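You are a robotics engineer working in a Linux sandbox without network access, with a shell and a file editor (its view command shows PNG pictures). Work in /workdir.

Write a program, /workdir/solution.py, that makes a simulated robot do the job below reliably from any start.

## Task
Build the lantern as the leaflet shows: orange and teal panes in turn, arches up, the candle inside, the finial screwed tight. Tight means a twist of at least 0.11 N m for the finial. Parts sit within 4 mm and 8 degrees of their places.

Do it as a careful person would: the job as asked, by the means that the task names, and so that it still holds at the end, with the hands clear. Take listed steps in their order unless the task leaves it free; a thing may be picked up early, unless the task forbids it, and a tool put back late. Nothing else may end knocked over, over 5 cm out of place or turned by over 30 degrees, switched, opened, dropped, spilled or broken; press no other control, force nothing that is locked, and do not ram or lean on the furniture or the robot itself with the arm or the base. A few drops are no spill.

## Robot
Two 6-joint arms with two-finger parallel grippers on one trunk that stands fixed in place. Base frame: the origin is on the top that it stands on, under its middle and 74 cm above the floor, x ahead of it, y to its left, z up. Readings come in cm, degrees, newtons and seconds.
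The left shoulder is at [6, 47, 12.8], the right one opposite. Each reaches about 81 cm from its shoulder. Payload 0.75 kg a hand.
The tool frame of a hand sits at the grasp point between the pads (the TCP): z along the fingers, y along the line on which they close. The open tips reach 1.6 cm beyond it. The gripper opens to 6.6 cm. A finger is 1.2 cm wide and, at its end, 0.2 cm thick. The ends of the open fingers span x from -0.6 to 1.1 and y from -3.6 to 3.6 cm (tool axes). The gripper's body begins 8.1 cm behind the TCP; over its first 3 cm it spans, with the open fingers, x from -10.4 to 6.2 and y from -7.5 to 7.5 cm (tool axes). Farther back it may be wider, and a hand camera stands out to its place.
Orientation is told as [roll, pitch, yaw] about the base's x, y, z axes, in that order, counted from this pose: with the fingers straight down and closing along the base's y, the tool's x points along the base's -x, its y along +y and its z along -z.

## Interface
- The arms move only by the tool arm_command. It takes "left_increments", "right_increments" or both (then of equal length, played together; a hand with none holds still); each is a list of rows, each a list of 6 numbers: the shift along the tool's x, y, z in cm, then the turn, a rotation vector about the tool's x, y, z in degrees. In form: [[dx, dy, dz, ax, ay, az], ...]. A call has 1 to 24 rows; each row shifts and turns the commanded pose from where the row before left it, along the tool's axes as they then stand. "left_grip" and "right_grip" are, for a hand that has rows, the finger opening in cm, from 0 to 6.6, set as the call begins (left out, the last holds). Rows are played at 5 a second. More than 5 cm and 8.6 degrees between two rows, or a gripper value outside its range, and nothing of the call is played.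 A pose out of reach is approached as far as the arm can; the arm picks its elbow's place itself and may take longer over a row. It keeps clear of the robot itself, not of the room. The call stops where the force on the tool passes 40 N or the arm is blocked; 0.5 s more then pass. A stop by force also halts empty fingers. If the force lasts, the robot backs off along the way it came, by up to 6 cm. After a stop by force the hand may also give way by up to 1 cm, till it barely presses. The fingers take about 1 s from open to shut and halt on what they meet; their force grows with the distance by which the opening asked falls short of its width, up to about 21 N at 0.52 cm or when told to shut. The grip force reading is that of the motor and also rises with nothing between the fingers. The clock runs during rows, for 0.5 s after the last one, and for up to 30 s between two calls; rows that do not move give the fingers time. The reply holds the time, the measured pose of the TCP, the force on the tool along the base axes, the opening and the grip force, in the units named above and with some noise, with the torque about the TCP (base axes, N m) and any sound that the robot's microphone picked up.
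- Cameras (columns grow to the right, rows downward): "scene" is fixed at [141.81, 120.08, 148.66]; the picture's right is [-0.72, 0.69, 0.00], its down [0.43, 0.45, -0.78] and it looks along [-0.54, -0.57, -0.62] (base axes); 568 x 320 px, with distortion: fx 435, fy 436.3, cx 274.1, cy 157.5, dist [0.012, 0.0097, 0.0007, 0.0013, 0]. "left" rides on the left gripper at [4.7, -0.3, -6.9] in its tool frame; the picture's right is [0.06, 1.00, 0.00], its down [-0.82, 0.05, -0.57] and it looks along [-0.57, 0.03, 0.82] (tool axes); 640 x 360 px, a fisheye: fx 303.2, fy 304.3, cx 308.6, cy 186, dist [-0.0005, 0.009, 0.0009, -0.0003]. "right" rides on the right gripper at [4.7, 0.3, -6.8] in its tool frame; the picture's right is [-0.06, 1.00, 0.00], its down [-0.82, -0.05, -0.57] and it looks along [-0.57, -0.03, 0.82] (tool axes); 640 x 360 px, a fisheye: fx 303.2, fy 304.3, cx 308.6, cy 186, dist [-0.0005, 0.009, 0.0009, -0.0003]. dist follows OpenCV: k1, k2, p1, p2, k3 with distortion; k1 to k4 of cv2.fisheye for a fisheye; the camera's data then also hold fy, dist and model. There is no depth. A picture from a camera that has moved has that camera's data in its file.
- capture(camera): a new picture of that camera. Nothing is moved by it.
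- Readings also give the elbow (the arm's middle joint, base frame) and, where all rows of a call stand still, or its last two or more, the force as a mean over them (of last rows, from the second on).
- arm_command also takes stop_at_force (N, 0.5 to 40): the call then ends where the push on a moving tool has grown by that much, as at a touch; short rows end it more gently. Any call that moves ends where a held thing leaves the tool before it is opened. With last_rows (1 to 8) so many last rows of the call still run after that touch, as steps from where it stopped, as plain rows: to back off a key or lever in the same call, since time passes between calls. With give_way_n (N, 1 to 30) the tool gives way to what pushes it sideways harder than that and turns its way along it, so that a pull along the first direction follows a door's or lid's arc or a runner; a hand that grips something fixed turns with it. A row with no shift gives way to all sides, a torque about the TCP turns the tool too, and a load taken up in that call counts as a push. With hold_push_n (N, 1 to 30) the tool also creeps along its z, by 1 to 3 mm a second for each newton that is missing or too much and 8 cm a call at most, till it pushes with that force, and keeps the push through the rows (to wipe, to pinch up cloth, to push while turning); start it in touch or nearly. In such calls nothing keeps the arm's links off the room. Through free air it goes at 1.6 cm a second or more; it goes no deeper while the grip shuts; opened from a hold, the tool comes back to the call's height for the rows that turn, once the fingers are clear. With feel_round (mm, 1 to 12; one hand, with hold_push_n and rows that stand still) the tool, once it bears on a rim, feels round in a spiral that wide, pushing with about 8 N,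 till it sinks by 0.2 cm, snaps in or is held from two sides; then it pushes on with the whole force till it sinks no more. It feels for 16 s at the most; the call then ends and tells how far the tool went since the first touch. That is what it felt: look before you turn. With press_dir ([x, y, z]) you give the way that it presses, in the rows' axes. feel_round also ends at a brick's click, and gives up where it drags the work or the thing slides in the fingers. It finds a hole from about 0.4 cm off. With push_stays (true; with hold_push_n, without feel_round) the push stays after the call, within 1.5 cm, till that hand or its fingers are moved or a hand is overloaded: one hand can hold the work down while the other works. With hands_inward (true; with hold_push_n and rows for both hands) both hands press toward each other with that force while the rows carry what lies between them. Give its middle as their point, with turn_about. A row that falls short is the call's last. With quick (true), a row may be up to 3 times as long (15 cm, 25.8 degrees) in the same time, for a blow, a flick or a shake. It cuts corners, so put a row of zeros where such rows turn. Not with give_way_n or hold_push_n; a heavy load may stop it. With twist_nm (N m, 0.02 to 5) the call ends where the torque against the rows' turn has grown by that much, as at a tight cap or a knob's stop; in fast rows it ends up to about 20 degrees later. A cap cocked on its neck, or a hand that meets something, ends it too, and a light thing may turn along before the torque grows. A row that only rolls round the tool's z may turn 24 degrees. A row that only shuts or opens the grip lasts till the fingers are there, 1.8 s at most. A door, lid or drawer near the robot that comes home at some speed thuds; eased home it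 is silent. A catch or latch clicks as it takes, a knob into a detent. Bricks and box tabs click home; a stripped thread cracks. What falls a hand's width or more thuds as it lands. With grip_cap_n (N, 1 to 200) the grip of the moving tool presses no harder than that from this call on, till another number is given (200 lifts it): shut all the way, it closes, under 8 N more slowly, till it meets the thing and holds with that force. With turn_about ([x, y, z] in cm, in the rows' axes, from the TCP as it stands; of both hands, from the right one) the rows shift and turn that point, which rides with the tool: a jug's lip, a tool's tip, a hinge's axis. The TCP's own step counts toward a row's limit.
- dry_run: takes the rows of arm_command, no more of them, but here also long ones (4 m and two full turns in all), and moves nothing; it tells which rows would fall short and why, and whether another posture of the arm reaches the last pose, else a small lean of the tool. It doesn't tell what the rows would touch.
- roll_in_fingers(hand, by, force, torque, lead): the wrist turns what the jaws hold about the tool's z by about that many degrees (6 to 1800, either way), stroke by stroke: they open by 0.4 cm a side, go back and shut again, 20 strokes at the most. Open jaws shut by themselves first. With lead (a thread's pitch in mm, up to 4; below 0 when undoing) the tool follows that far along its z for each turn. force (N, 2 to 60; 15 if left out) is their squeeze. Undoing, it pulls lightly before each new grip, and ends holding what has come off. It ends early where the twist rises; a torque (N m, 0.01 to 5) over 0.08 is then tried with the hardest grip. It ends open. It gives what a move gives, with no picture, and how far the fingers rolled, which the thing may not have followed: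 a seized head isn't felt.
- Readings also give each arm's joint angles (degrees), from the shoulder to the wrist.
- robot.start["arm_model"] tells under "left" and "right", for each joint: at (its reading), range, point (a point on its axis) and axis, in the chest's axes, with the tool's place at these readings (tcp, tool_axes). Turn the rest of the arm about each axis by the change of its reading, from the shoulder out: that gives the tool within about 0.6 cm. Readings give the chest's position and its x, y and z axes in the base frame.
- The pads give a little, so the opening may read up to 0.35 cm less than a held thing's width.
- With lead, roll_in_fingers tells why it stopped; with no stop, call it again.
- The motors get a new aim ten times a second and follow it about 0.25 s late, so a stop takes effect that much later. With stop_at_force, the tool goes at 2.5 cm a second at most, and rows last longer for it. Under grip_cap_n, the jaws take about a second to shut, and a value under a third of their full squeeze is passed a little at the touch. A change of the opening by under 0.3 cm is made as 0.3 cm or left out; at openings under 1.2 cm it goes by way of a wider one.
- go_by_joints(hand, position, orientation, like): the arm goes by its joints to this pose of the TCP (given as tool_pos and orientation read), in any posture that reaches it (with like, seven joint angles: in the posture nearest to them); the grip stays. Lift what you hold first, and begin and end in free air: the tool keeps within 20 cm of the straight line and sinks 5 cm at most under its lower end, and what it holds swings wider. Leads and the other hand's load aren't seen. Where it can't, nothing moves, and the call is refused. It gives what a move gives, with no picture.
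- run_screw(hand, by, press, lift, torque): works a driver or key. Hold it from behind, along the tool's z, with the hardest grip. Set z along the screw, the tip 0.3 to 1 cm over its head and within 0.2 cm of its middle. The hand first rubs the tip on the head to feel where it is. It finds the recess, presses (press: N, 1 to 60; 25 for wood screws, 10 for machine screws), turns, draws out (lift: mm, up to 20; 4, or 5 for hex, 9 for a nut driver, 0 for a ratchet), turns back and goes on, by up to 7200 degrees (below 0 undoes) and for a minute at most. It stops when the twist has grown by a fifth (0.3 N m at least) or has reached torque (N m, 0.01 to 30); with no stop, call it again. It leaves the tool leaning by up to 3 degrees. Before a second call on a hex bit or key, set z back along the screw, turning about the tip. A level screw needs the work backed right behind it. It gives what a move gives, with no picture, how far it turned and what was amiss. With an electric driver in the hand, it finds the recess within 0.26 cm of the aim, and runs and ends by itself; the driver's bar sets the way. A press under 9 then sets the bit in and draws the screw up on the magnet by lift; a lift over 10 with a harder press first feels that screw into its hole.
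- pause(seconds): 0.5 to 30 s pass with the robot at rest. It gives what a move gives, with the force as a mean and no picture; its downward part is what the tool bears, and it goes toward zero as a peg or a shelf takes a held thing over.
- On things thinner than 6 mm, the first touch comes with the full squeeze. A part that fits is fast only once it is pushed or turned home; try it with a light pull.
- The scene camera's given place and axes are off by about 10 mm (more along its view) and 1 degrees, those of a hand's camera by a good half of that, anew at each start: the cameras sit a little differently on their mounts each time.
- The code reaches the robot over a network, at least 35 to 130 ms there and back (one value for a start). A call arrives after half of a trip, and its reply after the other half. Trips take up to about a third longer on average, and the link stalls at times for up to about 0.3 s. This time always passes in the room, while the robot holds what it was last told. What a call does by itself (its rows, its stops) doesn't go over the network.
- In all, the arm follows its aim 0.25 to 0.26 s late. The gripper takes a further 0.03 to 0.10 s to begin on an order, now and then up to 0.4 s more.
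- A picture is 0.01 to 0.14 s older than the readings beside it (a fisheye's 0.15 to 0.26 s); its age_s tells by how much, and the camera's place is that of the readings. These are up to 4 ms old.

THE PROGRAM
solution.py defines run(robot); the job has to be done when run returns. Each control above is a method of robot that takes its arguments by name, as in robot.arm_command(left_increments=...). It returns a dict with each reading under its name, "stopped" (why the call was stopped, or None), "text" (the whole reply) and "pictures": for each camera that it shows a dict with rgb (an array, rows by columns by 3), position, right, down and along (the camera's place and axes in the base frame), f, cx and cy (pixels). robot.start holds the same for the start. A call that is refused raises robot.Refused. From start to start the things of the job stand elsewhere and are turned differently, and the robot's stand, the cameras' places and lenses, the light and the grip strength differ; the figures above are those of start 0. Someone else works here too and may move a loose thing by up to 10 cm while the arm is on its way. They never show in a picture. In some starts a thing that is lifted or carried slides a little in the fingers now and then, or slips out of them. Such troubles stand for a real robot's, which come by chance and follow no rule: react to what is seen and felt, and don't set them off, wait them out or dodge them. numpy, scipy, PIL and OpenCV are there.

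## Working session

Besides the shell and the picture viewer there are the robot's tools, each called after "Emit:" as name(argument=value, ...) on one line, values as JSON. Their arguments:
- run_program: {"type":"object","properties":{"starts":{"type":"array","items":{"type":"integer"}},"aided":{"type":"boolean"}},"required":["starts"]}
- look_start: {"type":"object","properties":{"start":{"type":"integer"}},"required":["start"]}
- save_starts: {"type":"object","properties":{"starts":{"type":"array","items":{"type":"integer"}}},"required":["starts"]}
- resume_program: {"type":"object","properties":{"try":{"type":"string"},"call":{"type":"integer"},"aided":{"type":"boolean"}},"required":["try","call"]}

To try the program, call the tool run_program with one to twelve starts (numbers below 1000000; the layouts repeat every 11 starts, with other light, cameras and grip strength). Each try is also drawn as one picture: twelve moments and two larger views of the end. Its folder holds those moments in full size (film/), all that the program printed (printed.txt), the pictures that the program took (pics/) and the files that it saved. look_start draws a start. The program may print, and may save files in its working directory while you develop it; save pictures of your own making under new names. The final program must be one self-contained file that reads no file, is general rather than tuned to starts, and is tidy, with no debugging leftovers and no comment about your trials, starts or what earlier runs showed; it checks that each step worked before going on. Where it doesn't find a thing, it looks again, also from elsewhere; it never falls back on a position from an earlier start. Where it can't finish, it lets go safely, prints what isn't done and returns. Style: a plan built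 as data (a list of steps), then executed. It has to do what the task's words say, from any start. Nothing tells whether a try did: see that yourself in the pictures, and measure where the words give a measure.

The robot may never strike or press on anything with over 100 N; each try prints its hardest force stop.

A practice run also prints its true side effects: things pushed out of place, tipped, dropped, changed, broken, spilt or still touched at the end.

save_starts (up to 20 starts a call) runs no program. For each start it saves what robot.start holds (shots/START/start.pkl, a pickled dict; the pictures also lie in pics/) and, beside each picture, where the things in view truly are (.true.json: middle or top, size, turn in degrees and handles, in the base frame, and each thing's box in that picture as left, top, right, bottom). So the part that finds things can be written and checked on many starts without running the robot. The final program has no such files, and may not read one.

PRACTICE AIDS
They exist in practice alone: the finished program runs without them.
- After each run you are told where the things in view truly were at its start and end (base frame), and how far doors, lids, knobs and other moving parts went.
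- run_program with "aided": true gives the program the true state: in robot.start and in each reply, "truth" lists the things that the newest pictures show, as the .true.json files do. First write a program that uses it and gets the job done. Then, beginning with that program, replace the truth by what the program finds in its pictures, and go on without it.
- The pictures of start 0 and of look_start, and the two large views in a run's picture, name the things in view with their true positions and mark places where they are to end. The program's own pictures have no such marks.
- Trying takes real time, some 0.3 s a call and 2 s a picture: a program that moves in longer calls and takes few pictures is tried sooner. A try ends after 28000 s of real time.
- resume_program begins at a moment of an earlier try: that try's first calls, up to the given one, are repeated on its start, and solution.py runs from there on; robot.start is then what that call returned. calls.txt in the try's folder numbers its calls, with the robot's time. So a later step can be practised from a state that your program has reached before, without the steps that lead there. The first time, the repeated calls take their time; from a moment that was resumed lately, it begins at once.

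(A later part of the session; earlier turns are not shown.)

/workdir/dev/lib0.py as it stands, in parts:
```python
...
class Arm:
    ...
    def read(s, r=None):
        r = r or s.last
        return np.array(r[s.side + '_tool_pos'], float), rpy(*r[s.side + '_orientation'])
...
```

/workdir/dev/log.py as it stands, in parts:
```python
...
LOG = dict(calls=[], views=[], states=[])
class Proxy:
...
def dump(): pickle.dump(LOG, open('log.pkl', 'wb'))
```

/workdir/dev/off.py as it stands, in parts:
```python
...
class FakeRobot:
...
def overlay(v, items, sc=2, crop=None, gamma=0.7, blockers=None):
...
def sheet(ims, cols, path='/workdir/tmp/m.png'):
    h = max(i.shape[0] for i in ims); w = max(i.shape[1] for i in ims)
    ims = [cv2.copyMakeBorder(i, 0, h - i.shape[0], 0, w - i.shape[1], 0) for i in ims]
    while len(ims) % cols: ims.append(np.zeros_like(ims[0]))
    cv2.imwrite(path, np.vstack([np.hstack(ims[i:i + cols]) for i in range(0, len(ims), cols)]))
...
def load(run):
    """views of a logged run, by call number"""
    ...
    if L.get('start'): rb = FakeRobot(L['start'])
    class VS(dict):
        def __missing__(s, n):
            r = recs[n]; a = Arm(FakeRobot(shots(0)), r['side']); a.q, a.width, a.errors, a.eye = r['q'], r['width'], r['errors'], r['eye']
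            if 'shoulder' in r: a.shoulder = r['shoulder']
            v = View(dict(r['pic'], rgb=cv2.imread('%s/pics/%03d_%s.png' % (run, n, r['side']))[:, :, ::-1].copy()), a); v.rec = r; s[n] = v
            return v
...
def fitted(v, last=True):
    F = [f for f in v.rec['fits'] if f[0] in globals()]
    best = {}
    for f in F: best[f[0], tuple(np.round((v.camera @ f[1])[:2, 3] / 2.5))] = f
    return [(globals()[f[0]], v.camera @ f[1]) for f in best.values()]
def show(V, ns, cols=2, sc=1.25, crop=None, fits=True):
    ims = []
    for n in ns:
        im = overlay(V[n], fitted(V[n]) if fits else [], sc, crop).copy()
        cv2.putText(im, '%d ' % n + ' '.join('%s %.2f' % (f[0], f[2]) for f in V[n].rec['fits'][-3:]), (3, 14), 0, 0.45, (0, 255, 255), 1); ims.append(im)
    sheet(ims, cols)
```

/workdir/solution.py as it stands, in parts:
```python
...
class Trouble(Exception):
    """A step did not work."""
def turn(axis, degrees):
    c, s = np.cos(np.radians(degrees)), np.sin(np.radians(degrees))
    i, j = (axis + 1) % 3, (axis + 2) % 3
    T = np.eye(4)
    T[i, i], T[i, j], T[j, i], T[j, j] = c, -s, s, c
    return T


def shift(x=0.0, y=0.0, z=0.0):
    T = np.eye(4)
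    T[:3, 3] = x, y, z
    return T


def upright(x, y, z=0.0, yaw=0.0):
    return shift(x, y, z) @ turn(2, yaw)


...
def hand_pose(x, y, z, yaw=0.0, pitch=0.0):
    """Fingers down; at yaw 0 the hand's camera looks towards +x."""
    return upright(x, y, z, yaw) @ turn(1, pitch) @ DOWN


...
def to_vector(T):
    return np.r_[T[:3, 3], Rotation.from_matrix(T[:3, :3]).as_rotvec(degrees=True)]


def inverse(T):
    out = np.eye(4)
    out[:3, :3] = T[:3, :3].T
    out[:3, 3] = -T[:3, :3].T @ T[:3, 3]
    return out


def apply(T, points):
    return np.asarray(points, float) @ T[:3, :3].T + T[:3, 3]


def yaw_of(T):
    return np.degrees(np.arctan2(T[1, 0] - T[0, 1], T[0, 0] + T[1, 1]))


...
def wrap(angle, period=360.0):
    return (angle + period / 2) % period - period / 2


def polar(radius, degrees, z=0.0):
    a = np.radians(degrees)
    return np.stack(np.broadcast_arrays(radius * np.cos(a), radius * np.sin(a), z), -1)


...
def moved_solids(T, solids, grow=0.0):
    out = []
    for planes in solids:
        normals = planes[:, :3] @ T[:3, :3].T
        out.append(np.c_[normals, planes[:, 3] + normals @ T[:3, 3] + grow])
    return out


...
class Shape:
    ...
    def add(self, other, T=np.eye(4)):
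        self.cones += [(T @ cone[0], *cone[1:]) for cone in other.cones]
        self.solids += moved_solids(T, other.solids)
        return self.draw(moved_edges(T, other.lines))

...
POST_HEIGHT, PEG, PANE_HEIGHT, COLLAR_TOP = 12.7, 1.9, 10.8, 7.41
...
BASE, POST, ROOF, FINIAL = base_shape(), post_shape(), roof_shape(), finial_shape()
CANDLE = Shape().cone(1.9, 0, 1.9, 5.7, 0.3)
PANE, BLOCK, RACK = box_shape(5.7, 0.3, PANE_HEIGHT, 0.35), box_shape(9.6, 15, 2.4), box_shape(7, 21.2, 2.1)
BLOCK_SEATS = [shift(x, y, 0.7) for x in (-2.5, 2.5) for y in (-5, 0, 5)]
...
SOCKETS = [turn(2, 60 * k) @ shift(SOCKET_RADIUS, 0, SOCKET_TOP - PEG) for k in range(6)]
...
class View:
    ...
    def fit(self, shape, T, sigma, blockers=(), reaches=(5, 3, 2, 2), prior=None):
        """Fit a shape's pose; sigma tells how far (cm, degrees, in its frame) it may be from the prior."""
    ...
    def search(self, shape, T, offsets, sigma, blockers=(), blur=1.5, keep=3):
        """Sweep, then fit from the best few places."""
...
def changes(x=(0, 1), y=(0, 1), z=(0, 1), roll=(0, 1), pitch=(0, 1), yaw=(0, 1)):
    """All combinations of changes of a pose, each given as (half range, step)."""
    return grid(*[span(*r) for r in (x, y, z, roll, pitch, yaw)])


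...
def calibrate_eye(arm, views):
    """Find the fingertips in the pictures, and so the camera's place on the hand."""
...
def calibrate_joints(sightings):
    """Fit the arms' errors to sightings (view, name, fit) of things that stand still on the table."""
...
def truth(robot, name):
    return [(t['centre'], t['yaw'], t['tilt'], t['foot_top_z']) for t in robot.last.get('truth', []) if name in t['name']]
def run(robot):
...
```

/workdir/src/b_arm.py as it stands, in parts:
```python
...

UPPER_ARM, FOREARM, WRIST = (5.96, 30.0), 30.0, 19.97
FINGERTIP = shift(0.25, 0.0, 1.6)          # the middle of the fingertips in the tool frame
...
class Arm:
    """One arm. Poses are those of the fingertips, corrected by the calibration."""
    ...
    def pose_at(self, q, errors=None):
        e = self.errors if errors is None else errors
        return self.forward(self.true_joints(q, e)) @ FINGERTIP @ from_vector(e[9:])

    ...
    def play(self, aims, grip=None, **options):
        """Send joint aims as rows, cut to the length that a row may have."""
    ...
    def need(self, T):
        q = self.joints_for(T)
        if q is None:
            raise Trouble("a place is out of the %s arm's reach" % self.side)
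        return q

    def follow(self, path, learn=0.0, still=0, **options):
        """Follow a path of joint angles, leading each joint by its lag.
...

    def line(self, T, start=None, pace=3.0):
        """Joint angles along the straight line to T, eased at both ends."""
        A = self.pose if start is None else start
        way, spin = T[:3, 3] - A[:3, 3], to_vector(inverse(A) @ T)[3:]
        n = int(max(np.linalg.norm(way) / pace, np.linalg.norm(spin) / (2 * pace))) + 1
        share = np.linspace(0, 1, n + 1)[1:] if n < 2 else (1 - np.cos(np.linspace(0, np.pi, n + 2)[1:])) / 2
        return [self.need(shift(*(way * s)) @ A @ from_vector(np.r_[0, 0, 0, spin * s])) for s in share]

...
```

Emit:
run_program(starts=[4], aided=true)

```text
start 4: the program ran to its end; ended at 135 s after 92 calls; force stops 0; side effects: lantern post3 is still touched; picture: runs/013_start4/film.png
truly, at the start (base frame, cm): lantern base middle [19.5, 3.9, 1.3], turned -113.0 degrees; lantern post middle [6.3, 30.7, 7.1], turned -7.0 degrees; orange pane middle [2.7, -10.3, 5.9], turned -7.0 degrees; lantern post middle [5.6, 25.7, 7.1], turned -7.0 degrees; orange pane middle [2.2, -13.9, 5.9], turned -7.0 degrees; lantern post middle [5.0, 20.8, 7.1], turned -7.0 degrees; orange pane middle [1.8, -17.4, 5.9], turned -7.0 degrees; lantern post middle [11.3, 30.1, 7.1], turned -7.0 degrees; teal pane middle [1.3, -21.0, 5.9], turned -7.0 degrees; lantern post middle [10.6, 25.1, 7.1], turned -7.0 degrees; teal pane middle [0.8, -24.6, 5.9], turned -7.0 degrees; lantern post middle [10.0, 20.1, 7.1], turned -7.0 degrees; teal pane middle [0.4, -28.2, 5.9], turned -7.0 degrees; battery candle middle [19.7, 26.3, 3.9], turned -114.0 degrees; lantern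 roof middle [21.1, -26.4, 4.1], turned -100.0 degrees; finial middle [30.4, 29.3, 1.9], turned -112.0 degrees
truly, at the end (base frame, cm): lantern base middle [16.5, -1.5, 1.3], turned -103.0 degrees; lantern post middle [6.3, 30.7, 7.1], turned -7.0 degrees; orange pane middle [2.7, -10.3, 5.9], turned -7.0 degrees; lantern post middle [5.6, 25.7, 7.1], turned -7.0 degrees; orange pane middle [2.2, -13.9, 5.9], turned -7.0 degrees; lantern post middle [5.0, 20.8, 7.1], turned -7.0 degrees; orange pane middle [1.8, -17.4, 5.9], turned -7.0 degrees; lantern post middle [24.7, 4.6, 18.0], turned -47.0 degrees; teal pane middle [1.3, -21.0, 5.9], turned -7.0 degrees; lantern post middle [10.6, 25.1, 7.1], turned -7.0 degrees; teal pane middle [0.8, -24.6, 5.9], turned -7.0 degrees; lantern post middle [10.0, 20.1, 7.1], turned -7.0 degrees; teal pane middle [0.4, -28.2, 5.9], turned -7.0 degrees; battery candle middle [19.7, 26.3, 3.9], turned -114.0 degrees; lantern roof middle [21.1, -26.4, 4.1], turned -100.0 degrees; finial middle [30.4, 29.3, 1.9], turned -112.0 degrees
read # NOTES (d
right 0.93 [  20.45    2.75    0.09   -0.06   -3.11 -115.33]
right 0.97 [  20.23    3.33    0.01   -0.14   -2.8  -114.71]
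right 0.95 [  20.21    3.12   -0.07   -0.49   -2.41 -115.18]
right 0.92 [  20.01    3.38    0.     -0.29   -2.25 -114.81]
right 0.96 [  20.61    2.95   -0.11    0.48   -2.62 -115.12]
right 0.95 [  20.22    3.16    0.09   -0.19   -2.55 -114.85]
left 0.91 [  20.2     3.65    0.05    1.73   -1.1  -113.67]
left 0.93 [  19.89    3.6    -0.04    2.27   -0.63 -114.1 ]
left 0.91 [  20.17    3.85   -0.24    2.84   -0.62 -113.58]
left 0.88 [  19.82    3.68   -0.11    2.58   -0.74 -114.16]
left 0.9 [  20.22    3.69   -0.1     2.13   -1.14 -113.59]
left 0.94 [  19.94    3.64   -0.02    1.49   -0.74 -114.  ]
[  19.87    4.01    0.     -0.     -0.   -112.63] [-1.34 -0.25  0.48  2.07  0.32 -0.54 -0.02 -0.16 -0.04  0.11  0.   -0.02 -0.07 -0.37  0.09] [-0.32 -0.35  0.5   1.55 -1.85 -2.53  0.14 -0.    0.06  0.1  -0.   -0.02 -0.15  0.15 -0.32]
0.9036144578313253 [  19.88    3.98    0.04   -0.09   -0.17 -112.76]
[-0.   -0.06 -0.02]
down [ 0.03  0.02 -0.02 -0.03 -0.05  0.11]
4.74 33.2 [ 0.05 -0.05  0.06  0.    0.03  0.26]
0.8100558659217877 [  19.72    4.48    0.09    0.21    0.23 -112.19] [([19.3, 4.4, 1.3], -113.0, 0, [0.0, 2.7])]
0.9390681003584229 [  17.03   -1.42    0.09   -0.15    0.27 -103.02] [([16.5, -1.5, 1.3], -103.0, 0, [0.0, 2.6])]
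block 0.8397328881469115 [ 8.31 25.54 -0.13  0.23  0.08 -6.96]
post 0.8235294117647058 [11.43 30.18  0.55  0.18  0.   -7.47]
[-0.13 -0.07 -0.15]
[0.02 0.03 0.05]
1.67 33.1 [ 0.    0.03 -0.06  0.22 -0.17  0.2 ]
held 0.6934306569343066 [-0.17 -0.03 -0.08 -0.17  1.13  0.19] 1.67
held 0.635036496350365 [-0.11 -0.05 -0.09 -0.22  0.85 -0.31] 1.67
held 0.5766423357664233 [-0.14 -0.01 -0.1  -0.03  0.99  0.34] 1.67
held 0.6423357664233577 [-0.14 -0.02 -0.1  -0.07  0.98  0.4 ] 1.67
held 0.7463768115942029 [-0.01  0.01  0.04  0.16  0.29 -0.36] 1.67
state 92 array([-1.34, -0.25,  0.48,  2.07,  0.32, -0.54, -0.02, -0.16, -0.04,  0.11,  0.  , -0.02, -0.07, -0.37,  0.09]) array([[-0.23,  0.97,  0.  , 17.03],
       [-0.97, -0.23, -0.  , -1.42],
       [-0.  , -0.  ,  1.  ,  0.09],
       [ 0.  ,  0.  ,  0.  ,  1.  ]])
```

```bash
cd /workdir && cat > tmp/t.py <<'E'
exec(open('dev/off.py').read())
L,V=load(13); print(V.ns)
for n,name,kw,r in L['calls']:
    if 38<n<56 and name!='capture': print(n,len(kw.get('left_increments',[])),r['left_tool_pos'],r['left_orientation'],r['left_wrist_force'])
show(V,V.ns[-11:-9]+V.ns[-8:-7]+V.ns[-5:-4]+V.ns[-3:-1],2,1.2)
E
python3 tmp/t.py
```

```text
[0, 5, 7, 9, 11, 13, 15, 20, 22, 24, 26, 28, 30, 32, 43, 56, 59, 75, 77, 79, 81, 85, 87, 89, 90]
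39 1 [19.75, 3.24, 4.74] [1.6, -0.5, -61.6] [1.5, -6.9, -0.8]
40 3 [19.74, 3.31, 2.78] [1.6, -0.6, -61.8] [0.7, -2.2, 4.3]
41 5 [19.68, 3.3, 2.7] [1.6, -0.5, -61.9] [0.7, -2.5, 6.2]
42 2 [19.58, 3.77, 2.74] [1.8, 0.9, -61.9] [-2.1, 5.2, -16.5]
44 6 [16.88, -1.74, 2.84] [2.3, 1.2, -52.4] [-3.0, 18.6, -10.6]
45 1 [16.83, -2.08, 2.84] [1.6, 0.5, -52.3] [1.1, -8.0, -8.6]
46 1 [16.88, -2.07, 2.83] [1.7, 0.4, -52.4] [0.5, -2.3, -10.5]
47 1 [16.88, -1.92, 2.84] [2.0, 0.8, -52.4] [0.1, 5.9, -13.3]
48 1 [16.83, -1.94, 2.84] [1.8, 0.8, -52.4] [0.0, 0.7, -12.3]
49 1 [16.85, -2.13, 2.84] [1.6, 0.3, -52.4] [0.9, -5.6, -11.7]
50 1 [16.83, -2.12, 2.84] [1.5, 0.3, -52.4] [2.1, -14.0, -11.9]
51 1 [16.82, -2.1, 2.84] [1.5, 0.3, -52.4] [2.8, -12.9, -12.5]
52 1 [16.81, -2.08, 2.82] [1.6, 0.4, -52.4] [1.7, -7.5, -13.1]
53 1 [16.78, -2.09, 2.77] [1.5, 0.4, -52.8] [2.0, -12.8, -3.0]
54 4 [16.78, -2.11, 2.81] [1.4, 0.3, -52.8] [1.8, -6.4, -2.6]
55 5 [16.88, -2.16, 11.56] [1.2, -0.5, -52.2] [0.0, -0.9, -7.3][ WARN:0@0.223] global loadsave.cpp:275 findDecoder imread_('/workdir/runs/013_start4/pics/043_left.png'): can't open/read file: check file path/integrity
Traceback (most recent call last):
  File "/workdir/tmp/t.py", line 5, in <module>
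    show(V,V.ns[-11:-9]+V.ns[-8:-7]+V.ns[-5:-4]+V.ns[-3:-1],2,1.2)
    ~~~~^^^^^^^^^^^^^^^^^^^^^^^^^^^^^^^^^^^^^^^^^^^^^^^^^^^^^^^^^^
  File "<string>", line 57, in show
  File "<string>", line 45, in __missing__
TypeError: 'NoneType' object is not subscriptable
```

View /workdir/tmp/m.png

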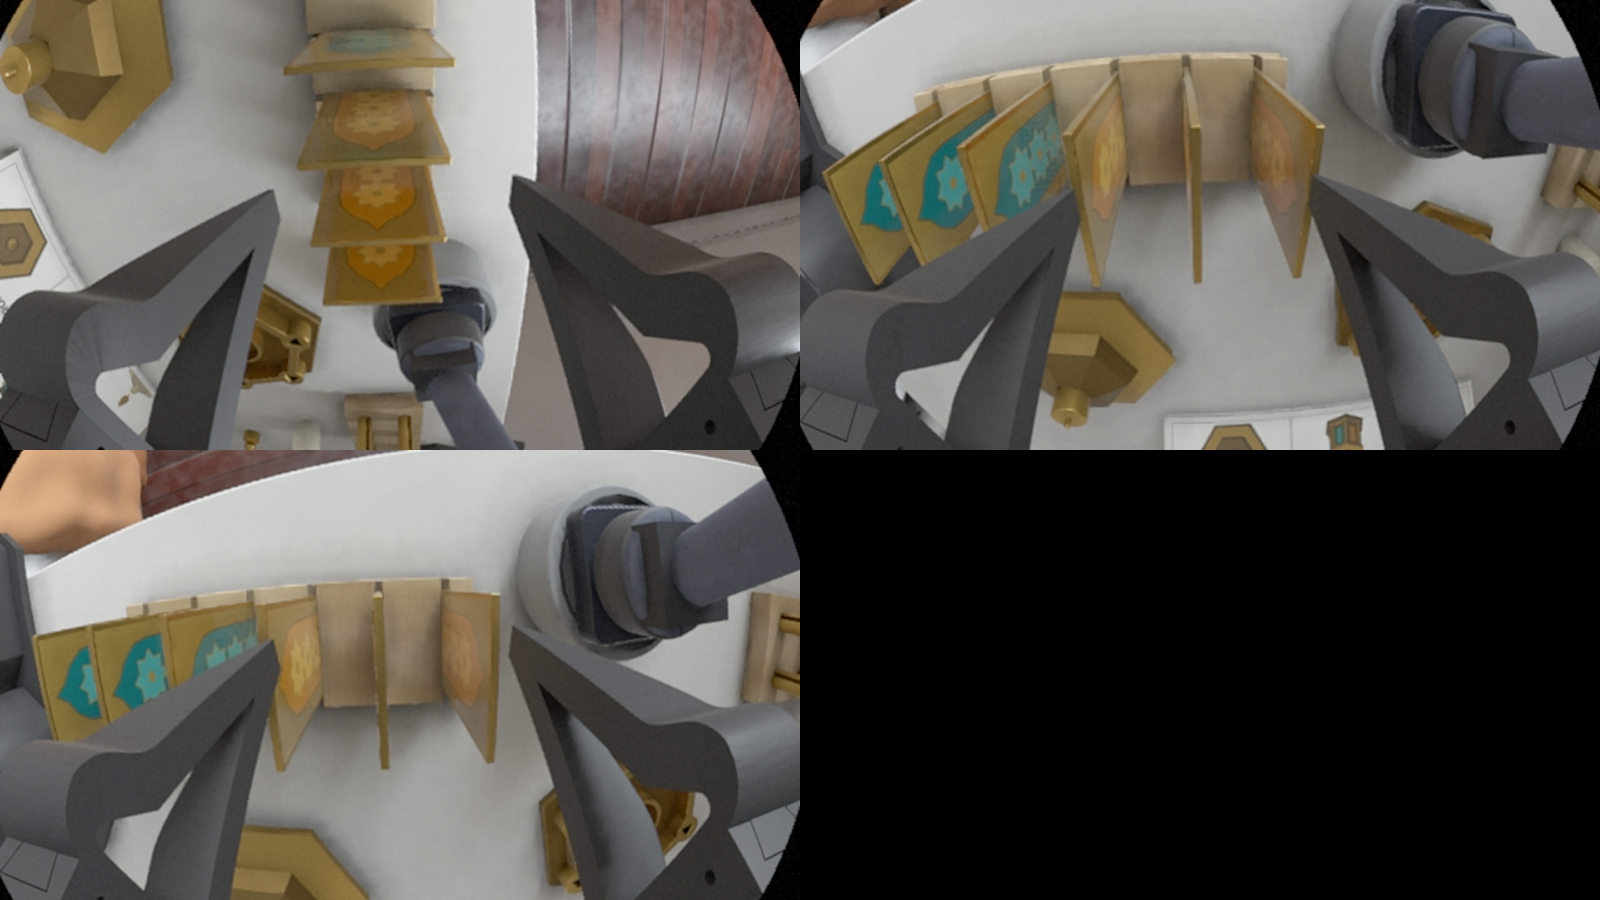

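```bash
cd /workdir && rm tmp/m.png; ls runs/013_start4/pics/*.png | xargs -n1 basename | tr '\n' ' '; grep capture runs/013_start4/calls.txt | tr '\n' ';'; ls runs/013_start4; cat runs/013_start4/pics/*left.json | head -c 600
```

```text
000_left.png 000_right.png 000_scene.png 006_right.png 009_right.png 011_right.png 014_right.png 016_right.png 019_right.png 025_left.png 028_left.png 030_left.png 033_left.png 035_left.png 038_left.png 040_left.png 053_left.png 069_left.png 072_left.png 091_left.png 093_left.png 096_left.png 098_left.png 103_right.png 105_right.png 107_right.png 109_left.png 5 9.8 s capture;7 14.4 s capture;9 19.0 s capture;11 21.1 s capture;13 25.8 s capture;15 30.3 s capture;20 39.2 s capture;22 43.8 s capture;24 48.4 s capture;26 50.5 s capture;28 55.1 s capture;30 59.7 s capture;32 64.4 s capture;43 75.3 s capture;56 88.2 s capture;59 92.8 s capture;75 108.0 s capture;77 109.2 s capture;79 111.1 s capture;81 113.2 s capture;85 122.7 s capture;87 124.6 s capture;89 127.2 s capture;90 127.3 s capture;calls.txt
film
film.png
log.pkl
pics
printed.txt
solution.py
{"position": [25.03, 34.19, 37.69], "right": [-0.0573, 0.9983, 0.0042], "down": [0.8235, 0.0449, 0.5657], "along": [0.5645, 0.0358, -0.8247], "f": 303.2, "cx": 308.6, "cy": 186.0, "fy": 304.3, "dist": [-0.0005, 0.009, 0.0009, -0.0003], "model": "fisheye", "age_s": 0.186}{"position": [11.06, 3.5, 22.1], "right": [-0.0601, 0.9981, 0.0059], "down": [0.8133, 0.0456, 0.5801], "along": [0.5787, 0.0396, -0.8146], "f": 303.2, "cx": 308.6, "cy": 186.0, "fy": 304.3, "dist": [-0.0005, 0.009, 0.0009, -0.0003], "model": "fisheye", "age_s": 0.201}{"position": [17.05, 9.68, 15.25], "right": [0.9171, 0.3987, 
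```

```bash
cd /workdir && df -h . | tail -1; python3 - <<'E'
s=open('dev/off.py').read()
s=s.replace("cv2.imread('%s/pics/%03d_%s.png' % (run, n, r['side']))","cv2.imread(files[n] if n in files else '%s/pics/000_%s.png' % (run, r['side']))")
s=s.replace("    class VS(dict):","    caps = [c[0] for c in L['calls'] if c[1] == 'capture']; allf = sorted(glob.glob(run + '/pics/*.png'), key=lambda f: int(os.path.basename(f).split('_')[0]))\n    files = dict(zip(caps, allf[len(allf) - len(caps):]))\n    class VS(dict):")
s="import os\nif os.path.exists('/workdir/tmp/m.png'): os.remove('/workdir/tmp/m.png')\n"+s
open('dev/off.py','w').write(s)
E
cat > tmp/t.py <<'E'
exec(open('dev/off.py').read())
L,V=load(13)
show(V,[43,77,81,85,87,89],2,1.2)
E
python3 tmp/t.py
```

```text
/dev/vda        252G  1.5G   80G   2% /
```

View /workdir/tmp/m.png

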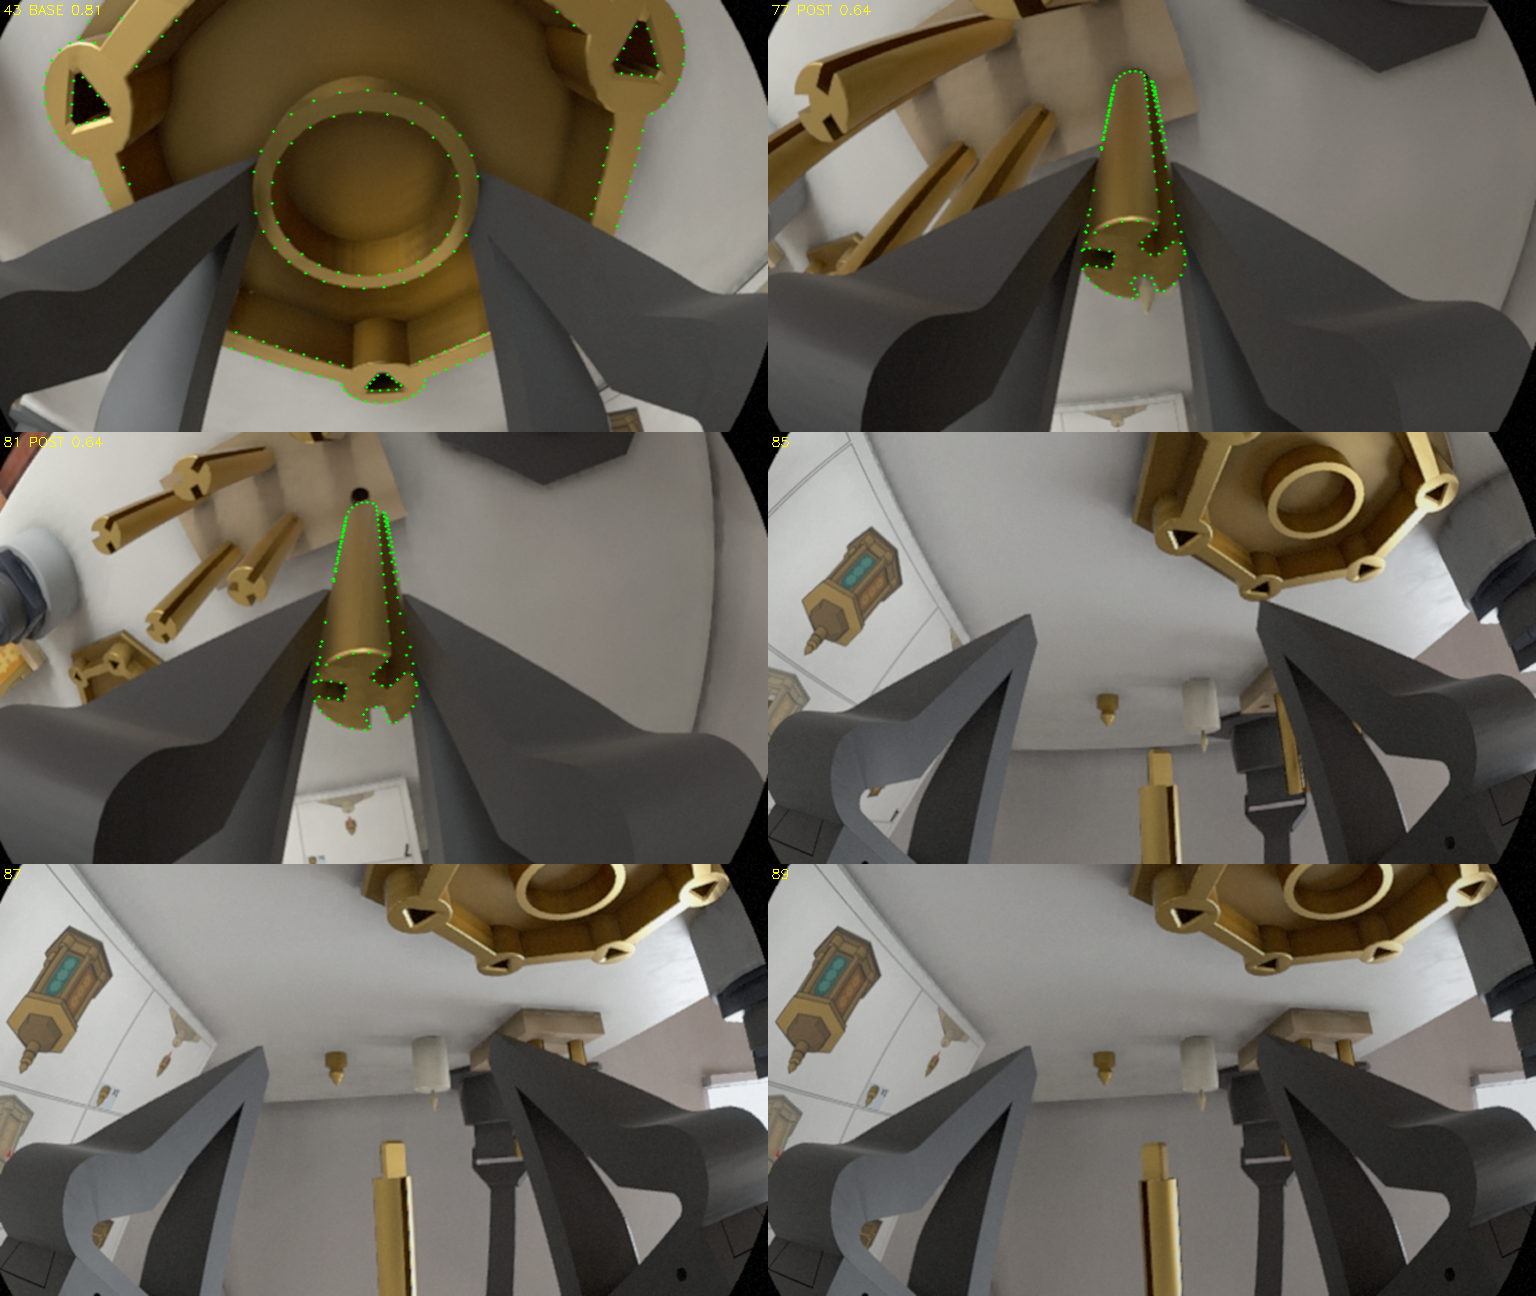

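```bash
cd /workdir && cat > tmp/t.py <<'E'
exec(open('dev/off.py').read())
L,V=load(13)
ims=[overlay(V[n],[],7,c) for n,c in ((87,(295,215,360,305)),(89,(295,215,360,305)))]
ims+=[overlay(V[n],fitted(V[n]),3,(235,45,375,255)) for n in (81,90)]
sheet(ims,4)
E
python3 tmp/t.py
```

```text
(no output)
```

View /workdir/tmp/m.png

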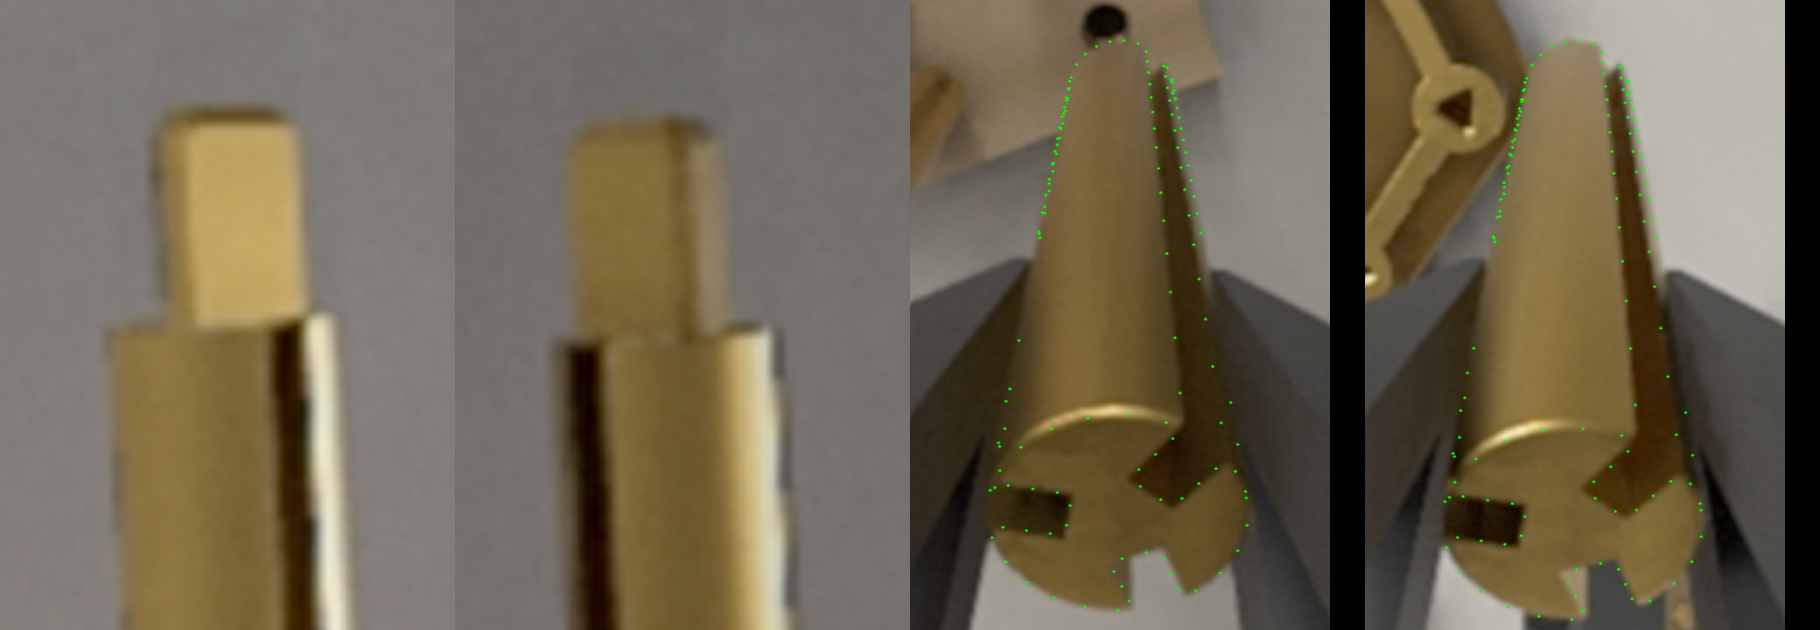

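```bash
cd /workdir
python3 - <<'E'
s=open('src/b_arm.py').read()
i=s.index('    def line(self')
s=s[:i]+'''    def line(self, T, start=None, pace=3.0, height=None):
        """Joint angles along the straight line to T; with a height, as near to that as the arm reaches."""
        A = self.pose if start is None else start
        first, last = self.q if start is None else self.need(A), self.need(T)
        way = T[:3, 3] - A[:3, 3]
        n = int(max(np.linalg.norm(way) / pace, np.abs(last - first)[3:].max() / (2.2 * pace))) + 1
        path = []
        for share in [] if n < 2 else (1 - np.cos(np.linspace(0, np.pi, n + 2)[1:-1])) / 2:
            P = self.pose_at(first + share * (last - first))
            P[:3, 3] = A[:3, 3] + share * way
            path.append(self.need(P if height is None else self.raised(P, height)))
        return path + [last]

    def raised(self, T, height):
        """The pose T at that height, or as high as the arm reaches there."""
        wrist = apply(T, [0, 0, -WRIST - FINGERTIP[2, 3]]) - self.shoulder
        room = np.sqrt(max(REACH ** 2 - wrist[0] ** 2 - wrist[1] ** 2, 0)) - wrist[2]
        return shift(z=min(height - T[2, 3], room)) @ T

    def move(self, T, pace=3.0, learn=0.3, **options):
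        return self.follow(self.line(T, pace=pace), learn, **options)

    def travel(self, T, height, **options):
        """Straight up to a height, across, and straight down to T."""
        A = self.pose
        up, over = (P if P[2, 3] > height else self.raised(P, height) for P in (A, T))
        up, over = (max(pair, key=lambda P: P[2, 3]) for pair in ((A, up), (T, over)))
        across = self.line(over, up, height=None if max(A[2, 3], T[2, 3]) > height else height)
        if not self.follow(self.line(up) + across + self.line(T, over), 0.3, **options):
            raise Trouble("the %s arm was stopped on its way" % self.side)

    def settle(self, T, point=(0, 0, 0), across=0.06, along=0.2, tries=8):
        """Move till a point that rides with the hand is where pose T has it."""
        for _ in range(tries):
            self.move(T)
            miss = apply(self.pose, point) - apply(T, point)
            if np.hypot(*miss[:2]) < across and abs(miss[2]) < along:
                break
        return miss

    def grip(self, width, **options):
        self.play([self.aim], grip=width, **options)
        return self.width


'''
s=s.replace("UPPER_ARM, FOREARM, WRIST = (5.96, 30.0), 30.0, 19.97","UPPER_ARM, FOREARM, WRIST, REACH = (5.96, 30.0), 30.0, 19.97, 59.8")
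open('src/b_arm.py','w').write(s)
E
cat > dev/e8.py <<'E'
def look(arm):
    return View(arm.robot.capture(camera=arm.side)['pictures'][arm.side], arm)
def truth(robot, name):
    return [(t['centre'], t['yaw'], t['tilt'], t['foot_top_z']) for t in robot.last.get('truth', []) if name in t['name']]
class St: pass
def save(robot, st, tag):
    LOG['states'].append((robot.n, tag, pickle.dumps((st.__dict__, [{k: v for k, v in a.__dict__.items() if k not in ('robot', 'reply')} for a in (L, R)]))))
    print('== state', robot.n, tag)
def restore(robot, run, n):
    import glob
    global L, R
    S = pickle.load(open(glob.glob('/workdir/runs/%03d_*/log.pkl' % run)[0], 'rb'))['states']
    d, arms = pickle.loads([s for s in S if s[0] == n][-1][2]); st = St(); st.__dict__.update(d); robot.n = n
    L, R = Arm.__new__(Arm), Arm.__new__(Arm)
    for a, d in zip((L, R), arms): a.__dict__.update(d); a.robot = robot
    return st
def run(robot):
    robot = Proxy(robot)
    try: main(robot)
    except Exception: print(traceback.format_exc())
    finally: dump()
def solids(st): return [s for name, seat in st.mounted for s in moved_solids(st.base @ seat, globals()[name].solids, 0.05)]
def hold(v, shape, held, sigma, blockers=()):
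    f = v.fit(shape, v.hand @ held, sigma, blockers)
    return inverse(v.hand) @ f.pose, f
def insert(robot, st, A, name, held, seat, depth, sigma, tries=6):
    shape = globals()[name]
    for k in range(tries):
        T = st.base @ seat @ shift(z=depth + 0.5) @ inverse(held)
        A.move(T, still=1); v = look(A); old = held
        held, f = hold(v, shape, held, sigma)
        b = v.fit(BASE, st.base, [.5, .5, .15, .4, .4, 1], solids(st) + moved_solids(f.pose, shape.solids, .1)); 
        print('  held %.2f' % f.share, to_vector(inverse(old) @ held), 'base %.2f %d' % (b.share, b.count), to_vector(inverse(st.base) @ b.pose)); st.base = b.pose
        at = lambda z: st.base @ seat @ shift(z=z) @ inverse(held)
        err = lambda: to_vector(inverse(st.base @ seat) @ A.pose @ held)
        n = robot.n; A.settle(at(depth + 0.3), held[:3, 3], 0.05, 0.12); print('  settled', robot.n - n, err())
        A.move(at(depth - 0.6), pace=0.4, learn=0); e = err(); print('  peck', e, A.reply['text'].split('sound')[1:])
        if e[2] < depth - 0.3:
            A.move(at(-0.4), pace=0.6, learn=0, still=1); print('  down', err(), A.reply[A.side + '_wrist_force'], A.reply['text'].split('sound')[1:])
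            v = look(A); h, f = hold(v, shape, held, sigma); b = v.fit(BASE, st.base, [.5, .5, .15, .4, .4, 1], solids(st) + moved_solids(f.pose, shape.solids, .1))
            print('  seen', to_vector(inverse(b.pose @ seat) @ f.pose), 'slip', to_vector(inverse(held) @ h))
            return held
    raise Trouble('no')
def main(robot):
    global L, R
    st = St(); st.mounted = []
    L, R = Arm(robot, 'left'), Arm(robot, 'right')
    base = upright(19.5, 3.9, 0, -113); S = []
    for A in (L, R): calibrate_eye(A, [View(robot.start['pictures'][A.side], A)])
    for A in (L, R): A.move(hand_pose(22, -28 * A.sign, 22, 0))
    for A in (R, L):
        s = A.sign
        for yaw, d, z in [(0, 4, 14), (70, 2, 7), (140, 4, 14), (140, 2, 7), (70, 5, 15), (0, 2, 7)]:
            c = base[:3, 3] - polar(d, yaw * s)
            A.travel(hand_pose(c[0], c[1], z, yaw * s), 7, still=1); v = look(A)
            f = v.search(BASE, base, changes((2, .25), (2, .25), (1, .5), yaw=(4, 2)), [2, 2, 2, 4, 4, 4], blur=2.5, keep=1); S.append((v, 'base', f))
        if A is R: A.travel(hand_pose(22, -28 * s, 22, 0), 20)
    P, r = calibrate_joints(S); base = P['base']
    A = L; yaw = -60
    G = hand_pose(0, 0, 1.2, yaw - yaw_of(base))
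    A.travel(base @ shift(z=2) @ G, 7, grip=6); A.settle(base @ shift(z=2) @ G); A.move(base @ G, pace=1); print(A.grip(0))
    goal = upright(17, -1.0, 0, -103)
    A.move(goal @ G, pace=1, learn=0); print(to_vector(A.pose @ inverse(G))); A.grip(6.2)
    A.move(shift(z=8) @ A.pose, still=1); v = look(A); f = v.search(BASE, goal, changes((2, .25), (2, .25), yaw=(6, 2)), [1, 1, .3, .5, .5, 4]); print(f.share, to_vector(f.pose)); st.base = f.pose
    save(robot, st, 'base')
    # candle
    c = upright(20, 26.4); A.travel(hand_pose(20, 26.4, 11, -40), 16, still=1); v = look(A)
    f = v.search(CANDLE, c, changes((1, .1), (1, .1)), [1, 1, .15, .3, .3, .01]); c = f.pose; print('candle', f.share, to_vector(c))
    G = hand_pose(0, 0, 3.6, -40); A.settle(c @ shift(z=4) @ G); A.move(c @ G, pace=1); print(A.grip(0)); held = inverse(A.pose) @ c
    seat = shift(z=0.9) @ turn(2, -yaw_of(st.base))
    A.travel(st.base @ seat @ shift(z=2) @ inverse(held), 14)
    held = insert(robot, st, A, 'CANDLE', held, seat, 1.37, [.2, .2, .1, 1, 1, .01]); A.grip(5); print(truth(robot, 'candle')); st.mounted.append(('CANDLE', seat))
    A.move(shift(z=7) @ A.pose, still=1); look(A); print(truth(robot, 'candle'))
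    save(robot, st, 'candle')
    block = upright(8.3, 25.5, -.1, -7); left = list(range(6))
    order = sorted(range(6), key=lambda k: -np.linalg.norm((st.base @ SOCKETS[k])[:2, 3] - A.shoulder[:2]))
    for k in order:
        i = left[-1] if len(left) % 2 else left[-1]; post = block @ BLOCK_SEATS[i]; yaw = -50
        A.travel(hand_pose(*post[:2, 3], 15, yaw), 16, still=1, grip=3.6); v = look(A)
        full = Shape().add(BLOCK)
        for j in left: full.add(POST, BLOCK_SEATS[j])
        f = v.fit(full, block, [.5, .5, .2, .5, .5, 1]); block = f.pose; left.pop()
        f = v.fit(POST, f.pose @ BLOCK_SEATS[i], [.2, .2, .1, 1, 1, 5]); print('post', k, f.share, to_vector(f.pose)); post = f.pose
        G = hand_pose(0, 0, POST_HEIGHT - 3, yaw - yaw_of(post))
        A.move(post @ shift(z=.5) @ G, pace=1); A.settle(post @ G, across=.1); A.grip(0); held = inverse(A.pose) @ post
        seat = min([SOCKETS[k] @ turn(2, 60 + 120 * j) for j in range(3)], key=lambda s: abs(wrap(yaw_of(st.base @ s) - yaw_of(post) + yaw + 75)))
        A.travel(st.base @ seat @ shift(z=2.7) @ inverse(held), 24.5)
        held = insert(robot, st, A, 'POST', held, seat, 1.8, [.3, .3, .3, 3, 3, 5]); A.grip(3.6); st.mounted.append(('POST', seat))
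        A.move(shift(z=5) @ A.pose, still=1); v = look(A); print([t for t in truth(robot, 'post') if abs(t[0][1]) < 10][-6:])
        save(robot, st, 'post%d' % k)
E
cat src/*.py dev/log.py dev/e8.py > solution.py; python3 -c "import solution"
```

```text
(no output)
```

Emit:
run_program(starts=[4], aided=true)

```text
start 4: the program ran to its end; ended at 115 s after 64 calls; force stops 0; side effects: none; picture: runs/014_start4/film.png
truly, at the start (base frame, cm): lantern base middle [19.5, 3.9, 1.3], turned -113.0 degrees; lantern post middle [6.3, 30.7, 7.1], turned -7.0 degrees; orange pane middle [2.7, -10.3, 5.9], turned -7.0 degrees; lantern post middle [5.6, 25.7, 7.1], turned -7.0 degrees; orange pane middle [2.2, -13.9, 5.9], turned -7.0 degrees; lantern post middle [5.0, 20.8, 7.1], turned -7.0 degrees; orange pane middle [1.8, -17.4, 5.9], turned -7.0 degrees; lantern post middle [11.3, 30.1, 7.1], turned -7.0 degrees; teal pane middle [1.3, -21.0, 5.9], turned -7.0 degrees; lantern post middle [10.6, 25.1, 7.1], turned -7.0 degrees; teal pane middle [0.8, -24.6, 5.9], turned -7.0 degrees; lantern post middle [10.0, 20.1, 7.1], turned -7.0 degrees; teal pane middle [0.4, -28.2, 5.9], turned -7.0 degrees; battery candle middle [19.7, 26.3, 3.9], turned -114.0 degrees; lantern roof middle [21.1, -26.4, 4.1], turned -100.0 degrees; finial middle [30.4, 29.3, 1.9], turned -112.0 degrees
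truly, at the end (base frame, cm): lantern base middle [17.7, -0.2, 1.3], turned -104.0 degrees; lantern post middle [6.3, 30.7, 7.1], turned -7.0 degrees; orange pane middle [2.7, -10.3, 5.9], turned -7.0 degrees; lantern post middle [5.6, 25.7, 7.1], turned -7.0 degrees; orange pane middle [2.2, -13.9, 5.9], turned -7.0 degrees; lantern post middle [5.0, 20.8, 7.1], turned -7.0 degrees; orange pane middle [1.8, -17.4, 5.9], turned -7.0 degrees; teal pane middle [1.3, -21.0, 5.9], turned -7.0 degrees; lantern post middle [10.6, 25.1, 7.1], turned -7.0 degrees; teal pane middle [0.8, -24.6, 5.9], turned -7.0 degrees; lantern post middle [10.0, 20.1, 7.1], turned -7.0 degrees; teal pane middle [0.4, -28.2, 5.9], turned -7.0 degrees; battery candle middle [17.7, -0.3, 4.7], turned -114.0 degrees; lantern roof middle [21.1, -26.4, 4.1], turned -100.0 degrees; finial middle [30.4, 29.3, 1.9], turned -112.0 degrees; post block middle [8.1, 25.4, 1.2], turned -97.0 degrees
4.74
[  18.48   -0.21   -0.2     0.8     0.99 -103.2 ]
0.935361216730038 [  18.4    -0.06    0.02   -0.1     0.1  -103.24]
== state 42 base
candle 0.8404255319148937 [19.98 26.47 -0.36  0.11 -0.09  0.  ]
3.64
  held 0.70 [-0.07  0.    0.02 -0.04  0.32 -0.  ] base 0.87 109 [ 0.01 -0.02  0.04  0.23  0.04  0.05]
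  settled 7 [-0.02  0.02  1.65  0.08  0.11  0.02]
  peck [ 0.07 -0.01  0.89 -0.1  -0.13  0.05] []
  down [-0.01 -0.1  -0.38 -0.08 -0.2  -0.08] [0.4, -1.2, 7.0] []
  seen [-0.   -0.09 -0.35 -0.17 -0.41 -0.04] slip [ 0.01  0.01  0.01  0.08 -0.11 -0.  ]
[([17.7, -0.3, 4.7], -114.0, 0, [0.8, 8.6])]
[([17.7, -0.3, 4.7], -114.0, 0, [0.8, 8.6])]
== state 63 candle
Traceback (most recent call last):
  File "solution.py", line 675, in run
    try: main(robot)
         ~~~~^^^^^^^
  File "solution.py", line 735, in main
    A.travel(hand_pose(*post[:2, 3], 15, yaw), 16, still=1, grip=3.6); v = look(A)
    ~~~~~~~~^^^^^^^^^^^^^^^^^^^^^^^^^^^^^^^^^^^^^^^^^^^^^^^^^^^^^^^^^
  File "solution.py", line 248, in travel
    raise Trouble("the %s arm was stopped on its way" % self.side)
<run_path>.Trouble: the left arm was stopped on its way
```

```bash
cd /workdir && cat > tmp/t.py <<'E'
exec(open('dev/off.py').read())
L,V=load(14)
n,name,kw,r=L['calls'][-1]; print(np.array(kw['left_increments']), r['text'])
for n,name,kw,r in L['calls'][35:]:
    if name!='capture': print(n,len(kw.get('left_increments',[])),r['left_tool_pos'],r['left_orientation'],r['left_wrist_force'])
show(V,V.ns[-4:],2,1)
E
python3 tmp/t.py
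```

```text
[[-0.101  0.009 -0.779 -0.453  0.399  0.057]
 [-0.061  0.136 -2.942  0.133 -0.197 -0.122]
 [-0.035  0.055 -1.322 -0.026  0.046 -0.055]
 [ 0.506  0.373  0.376 -0.119  0.224  0.223]
 [ 1.233  0.974  0.01   0.079  0.062  0.493]
 [ 2.018  1.465  0.011  0.132  0.095  0.844]
 [ 2.66   1.863  0.012  0.13   0.091  1.097]
 [ 3.127  2.125  0.013  0.108  0.074  1.245]
 [ 3.403  2.207  0.013  0.114  0.075  1.299]
 [ 3.45   2.13   0.013  0.109  0.071  1.263]
 [ 3.375  1.976  0.011 -0.077  0.404  1.143]
 [ 2.866  1.606  0.032  0.029  0.161  0.953]
 [ 2.19   1.183  0.03   0.058  0.044  0.712]
 [ 1.386  0.727  0.019  0.035  0.029  0.439]
 [ 0.475  0.244  0.006  0.012  0.01   0.148]
 [-0.17  -0.105  1.09   0.088 -0.19   0.073]
 [ 0.     0.     0.     0.     0.     0.   ]] time: 115.4
left_tool_pos: [11.93, 28.97, 17.53]
left_orientation: [1.5, -1.3, -50.9]
left_wrist_force: [0.2, 1.8, -1.6]
left_torque: [0.27, 0.21, 0.01]
left_gripper_width: 3.64
left_grip_force: 0.1
left_joint angles: [73.7, -32.3, 0.0, 129.7, -1.9, 82.0, 23.1]
left_elbow: [2.91, 57.6, 41.31]
right_tool_pos: [22.0, -28.43, 23.74]
right_orientation: [0.9, 0.3, 0.1]
right_wrist_force: [0.3, 0.0, -0.3]
right_torque: [0.03, 0.01, 0.0]
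right_gripper_width: 6.6
right_grip_force: 0.0
right_joint angles: [48.6, -21.9, 0.0, 110.2, 0.9, 91.2, 48.5]
right_elbow: [2.3, -51.19, 42.89]
left joints allow a turn about the tool's z of: [190.0, -150.0]
the left upper arm leant on something, up to 41 N
chest position: [-0.01, 0.0, 12.79]
chest axes: [[1.0, 0.0, 0.0], [0.0, 1.0, 0.0], [0.0, 0.0, 1.0]]
hardest press of base, trunk or arm so far: 37 N
stops so far: 1
stopped in row 16 (left hand): the arm was blocked (upper arm on something outside); the commanded pose is now the measured one
36 1 [19.73, 3.29, 4.88] [1.8, -0.3, -61.9] [-3.0, 11.8, -0.6]
37 4 [19.75, 3.17, 2.65] [1.8, -0.1, -62.0] [0.7, -1.1, 4.5]
38 1 [19.76, 3.15, 2.49] [1.6, -0.2, -61.9] [-0.4, 2.7, 3.1]
39 8 [18.07, -0.9, 2.53] [2.2, 0.1, -52.5] [-0.3, 22.7, 1.5]
40 1 [17.4, -1.29, 2.59] [2.2, -0.5, -51.7] [-0.7, 16.6, 1.9]
41 5 [17.45, -1.14, 10.08] [2.5, -0.1, -51.3] [0.6, -0.5, -6.6]
43 18 [20.13, 25.8, 12.53] [0.9, -0.5, -41.8] [-0.5, -0.5, 5.3]
45 3 [20.29, 25.98, 8.81] [1.4, -0.7, -42.0] [0.2, -0.3, 5.2]
46 5 [20.32, 25.88, 4.82] [1.4, -0.7, -42.0] [2.1, -0.9, 5.2]
47 1 [20.32, 25.89, 4.75] [1.6, -0.7, -42.3] [-0.9, 1.6, 3.0]
48 19 [18.09, -0.61, 7.87] [1.7, -1.1, -41.5] [0.8, -2.4, 4.2]
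49 2 [18.08, -0.64, 7.73] [1.7, -1.1, -41.5] [-2.3, 10.8, -2.0]
51 1 [18.31, -0.79, 7.66] [1.9, -1.9, -41.6] [2.8, -8.4, 2.1]
52 1 [18.27, -0.76, 7.61] [1.8, -1.8, -41.6] [0.0, -0.9, 0.2]
53 1 [18.18, -0.69, 7.61] [2.0, -1.6, -41.6] [-1.2, 3.9, -2.1]
54 1 [18.11, -0.71, 7.6] [1.8, -1.5, -41.6] [-1.1, 4.4, -3.0]
55 1 [18.1, -0.7, 7.62] [1.8, -1.4, -41.6] [-1.3, 7.2, -3.5]
56 1 [18.11, -0.71, 7.63] [1.8, -1.4, -41.6] [-0.6, 3.1, -1.8]
57 1 [18.11, -0.74, 7.65] [1.7, -1.5, -41.6] [-1.7, 11.4, -2.8]
58 4 [18.18, -0.76, 6.9] [1.7, -1.8, -41.6] [0.4, -0.7, 3.2]
59 5 [18.08, -0.86, 5.65] [1.7, -1.9, -41.8] [0.4, -1.2, 7.0]
61 1 [18.1, -0.84, 5.65] [1.8, -1.9, -41.7] [0.4, -2.3, 1.2]
62 5 [18.18, -0.93, 12.09] [2.3, -1.6, -41.6] [1.0, -0.7, -6.4]
64 17 [11.93, 28.97, 17.53] [1.5, -1.3, -50.9] [0.2, 1.8, -1.6]
```

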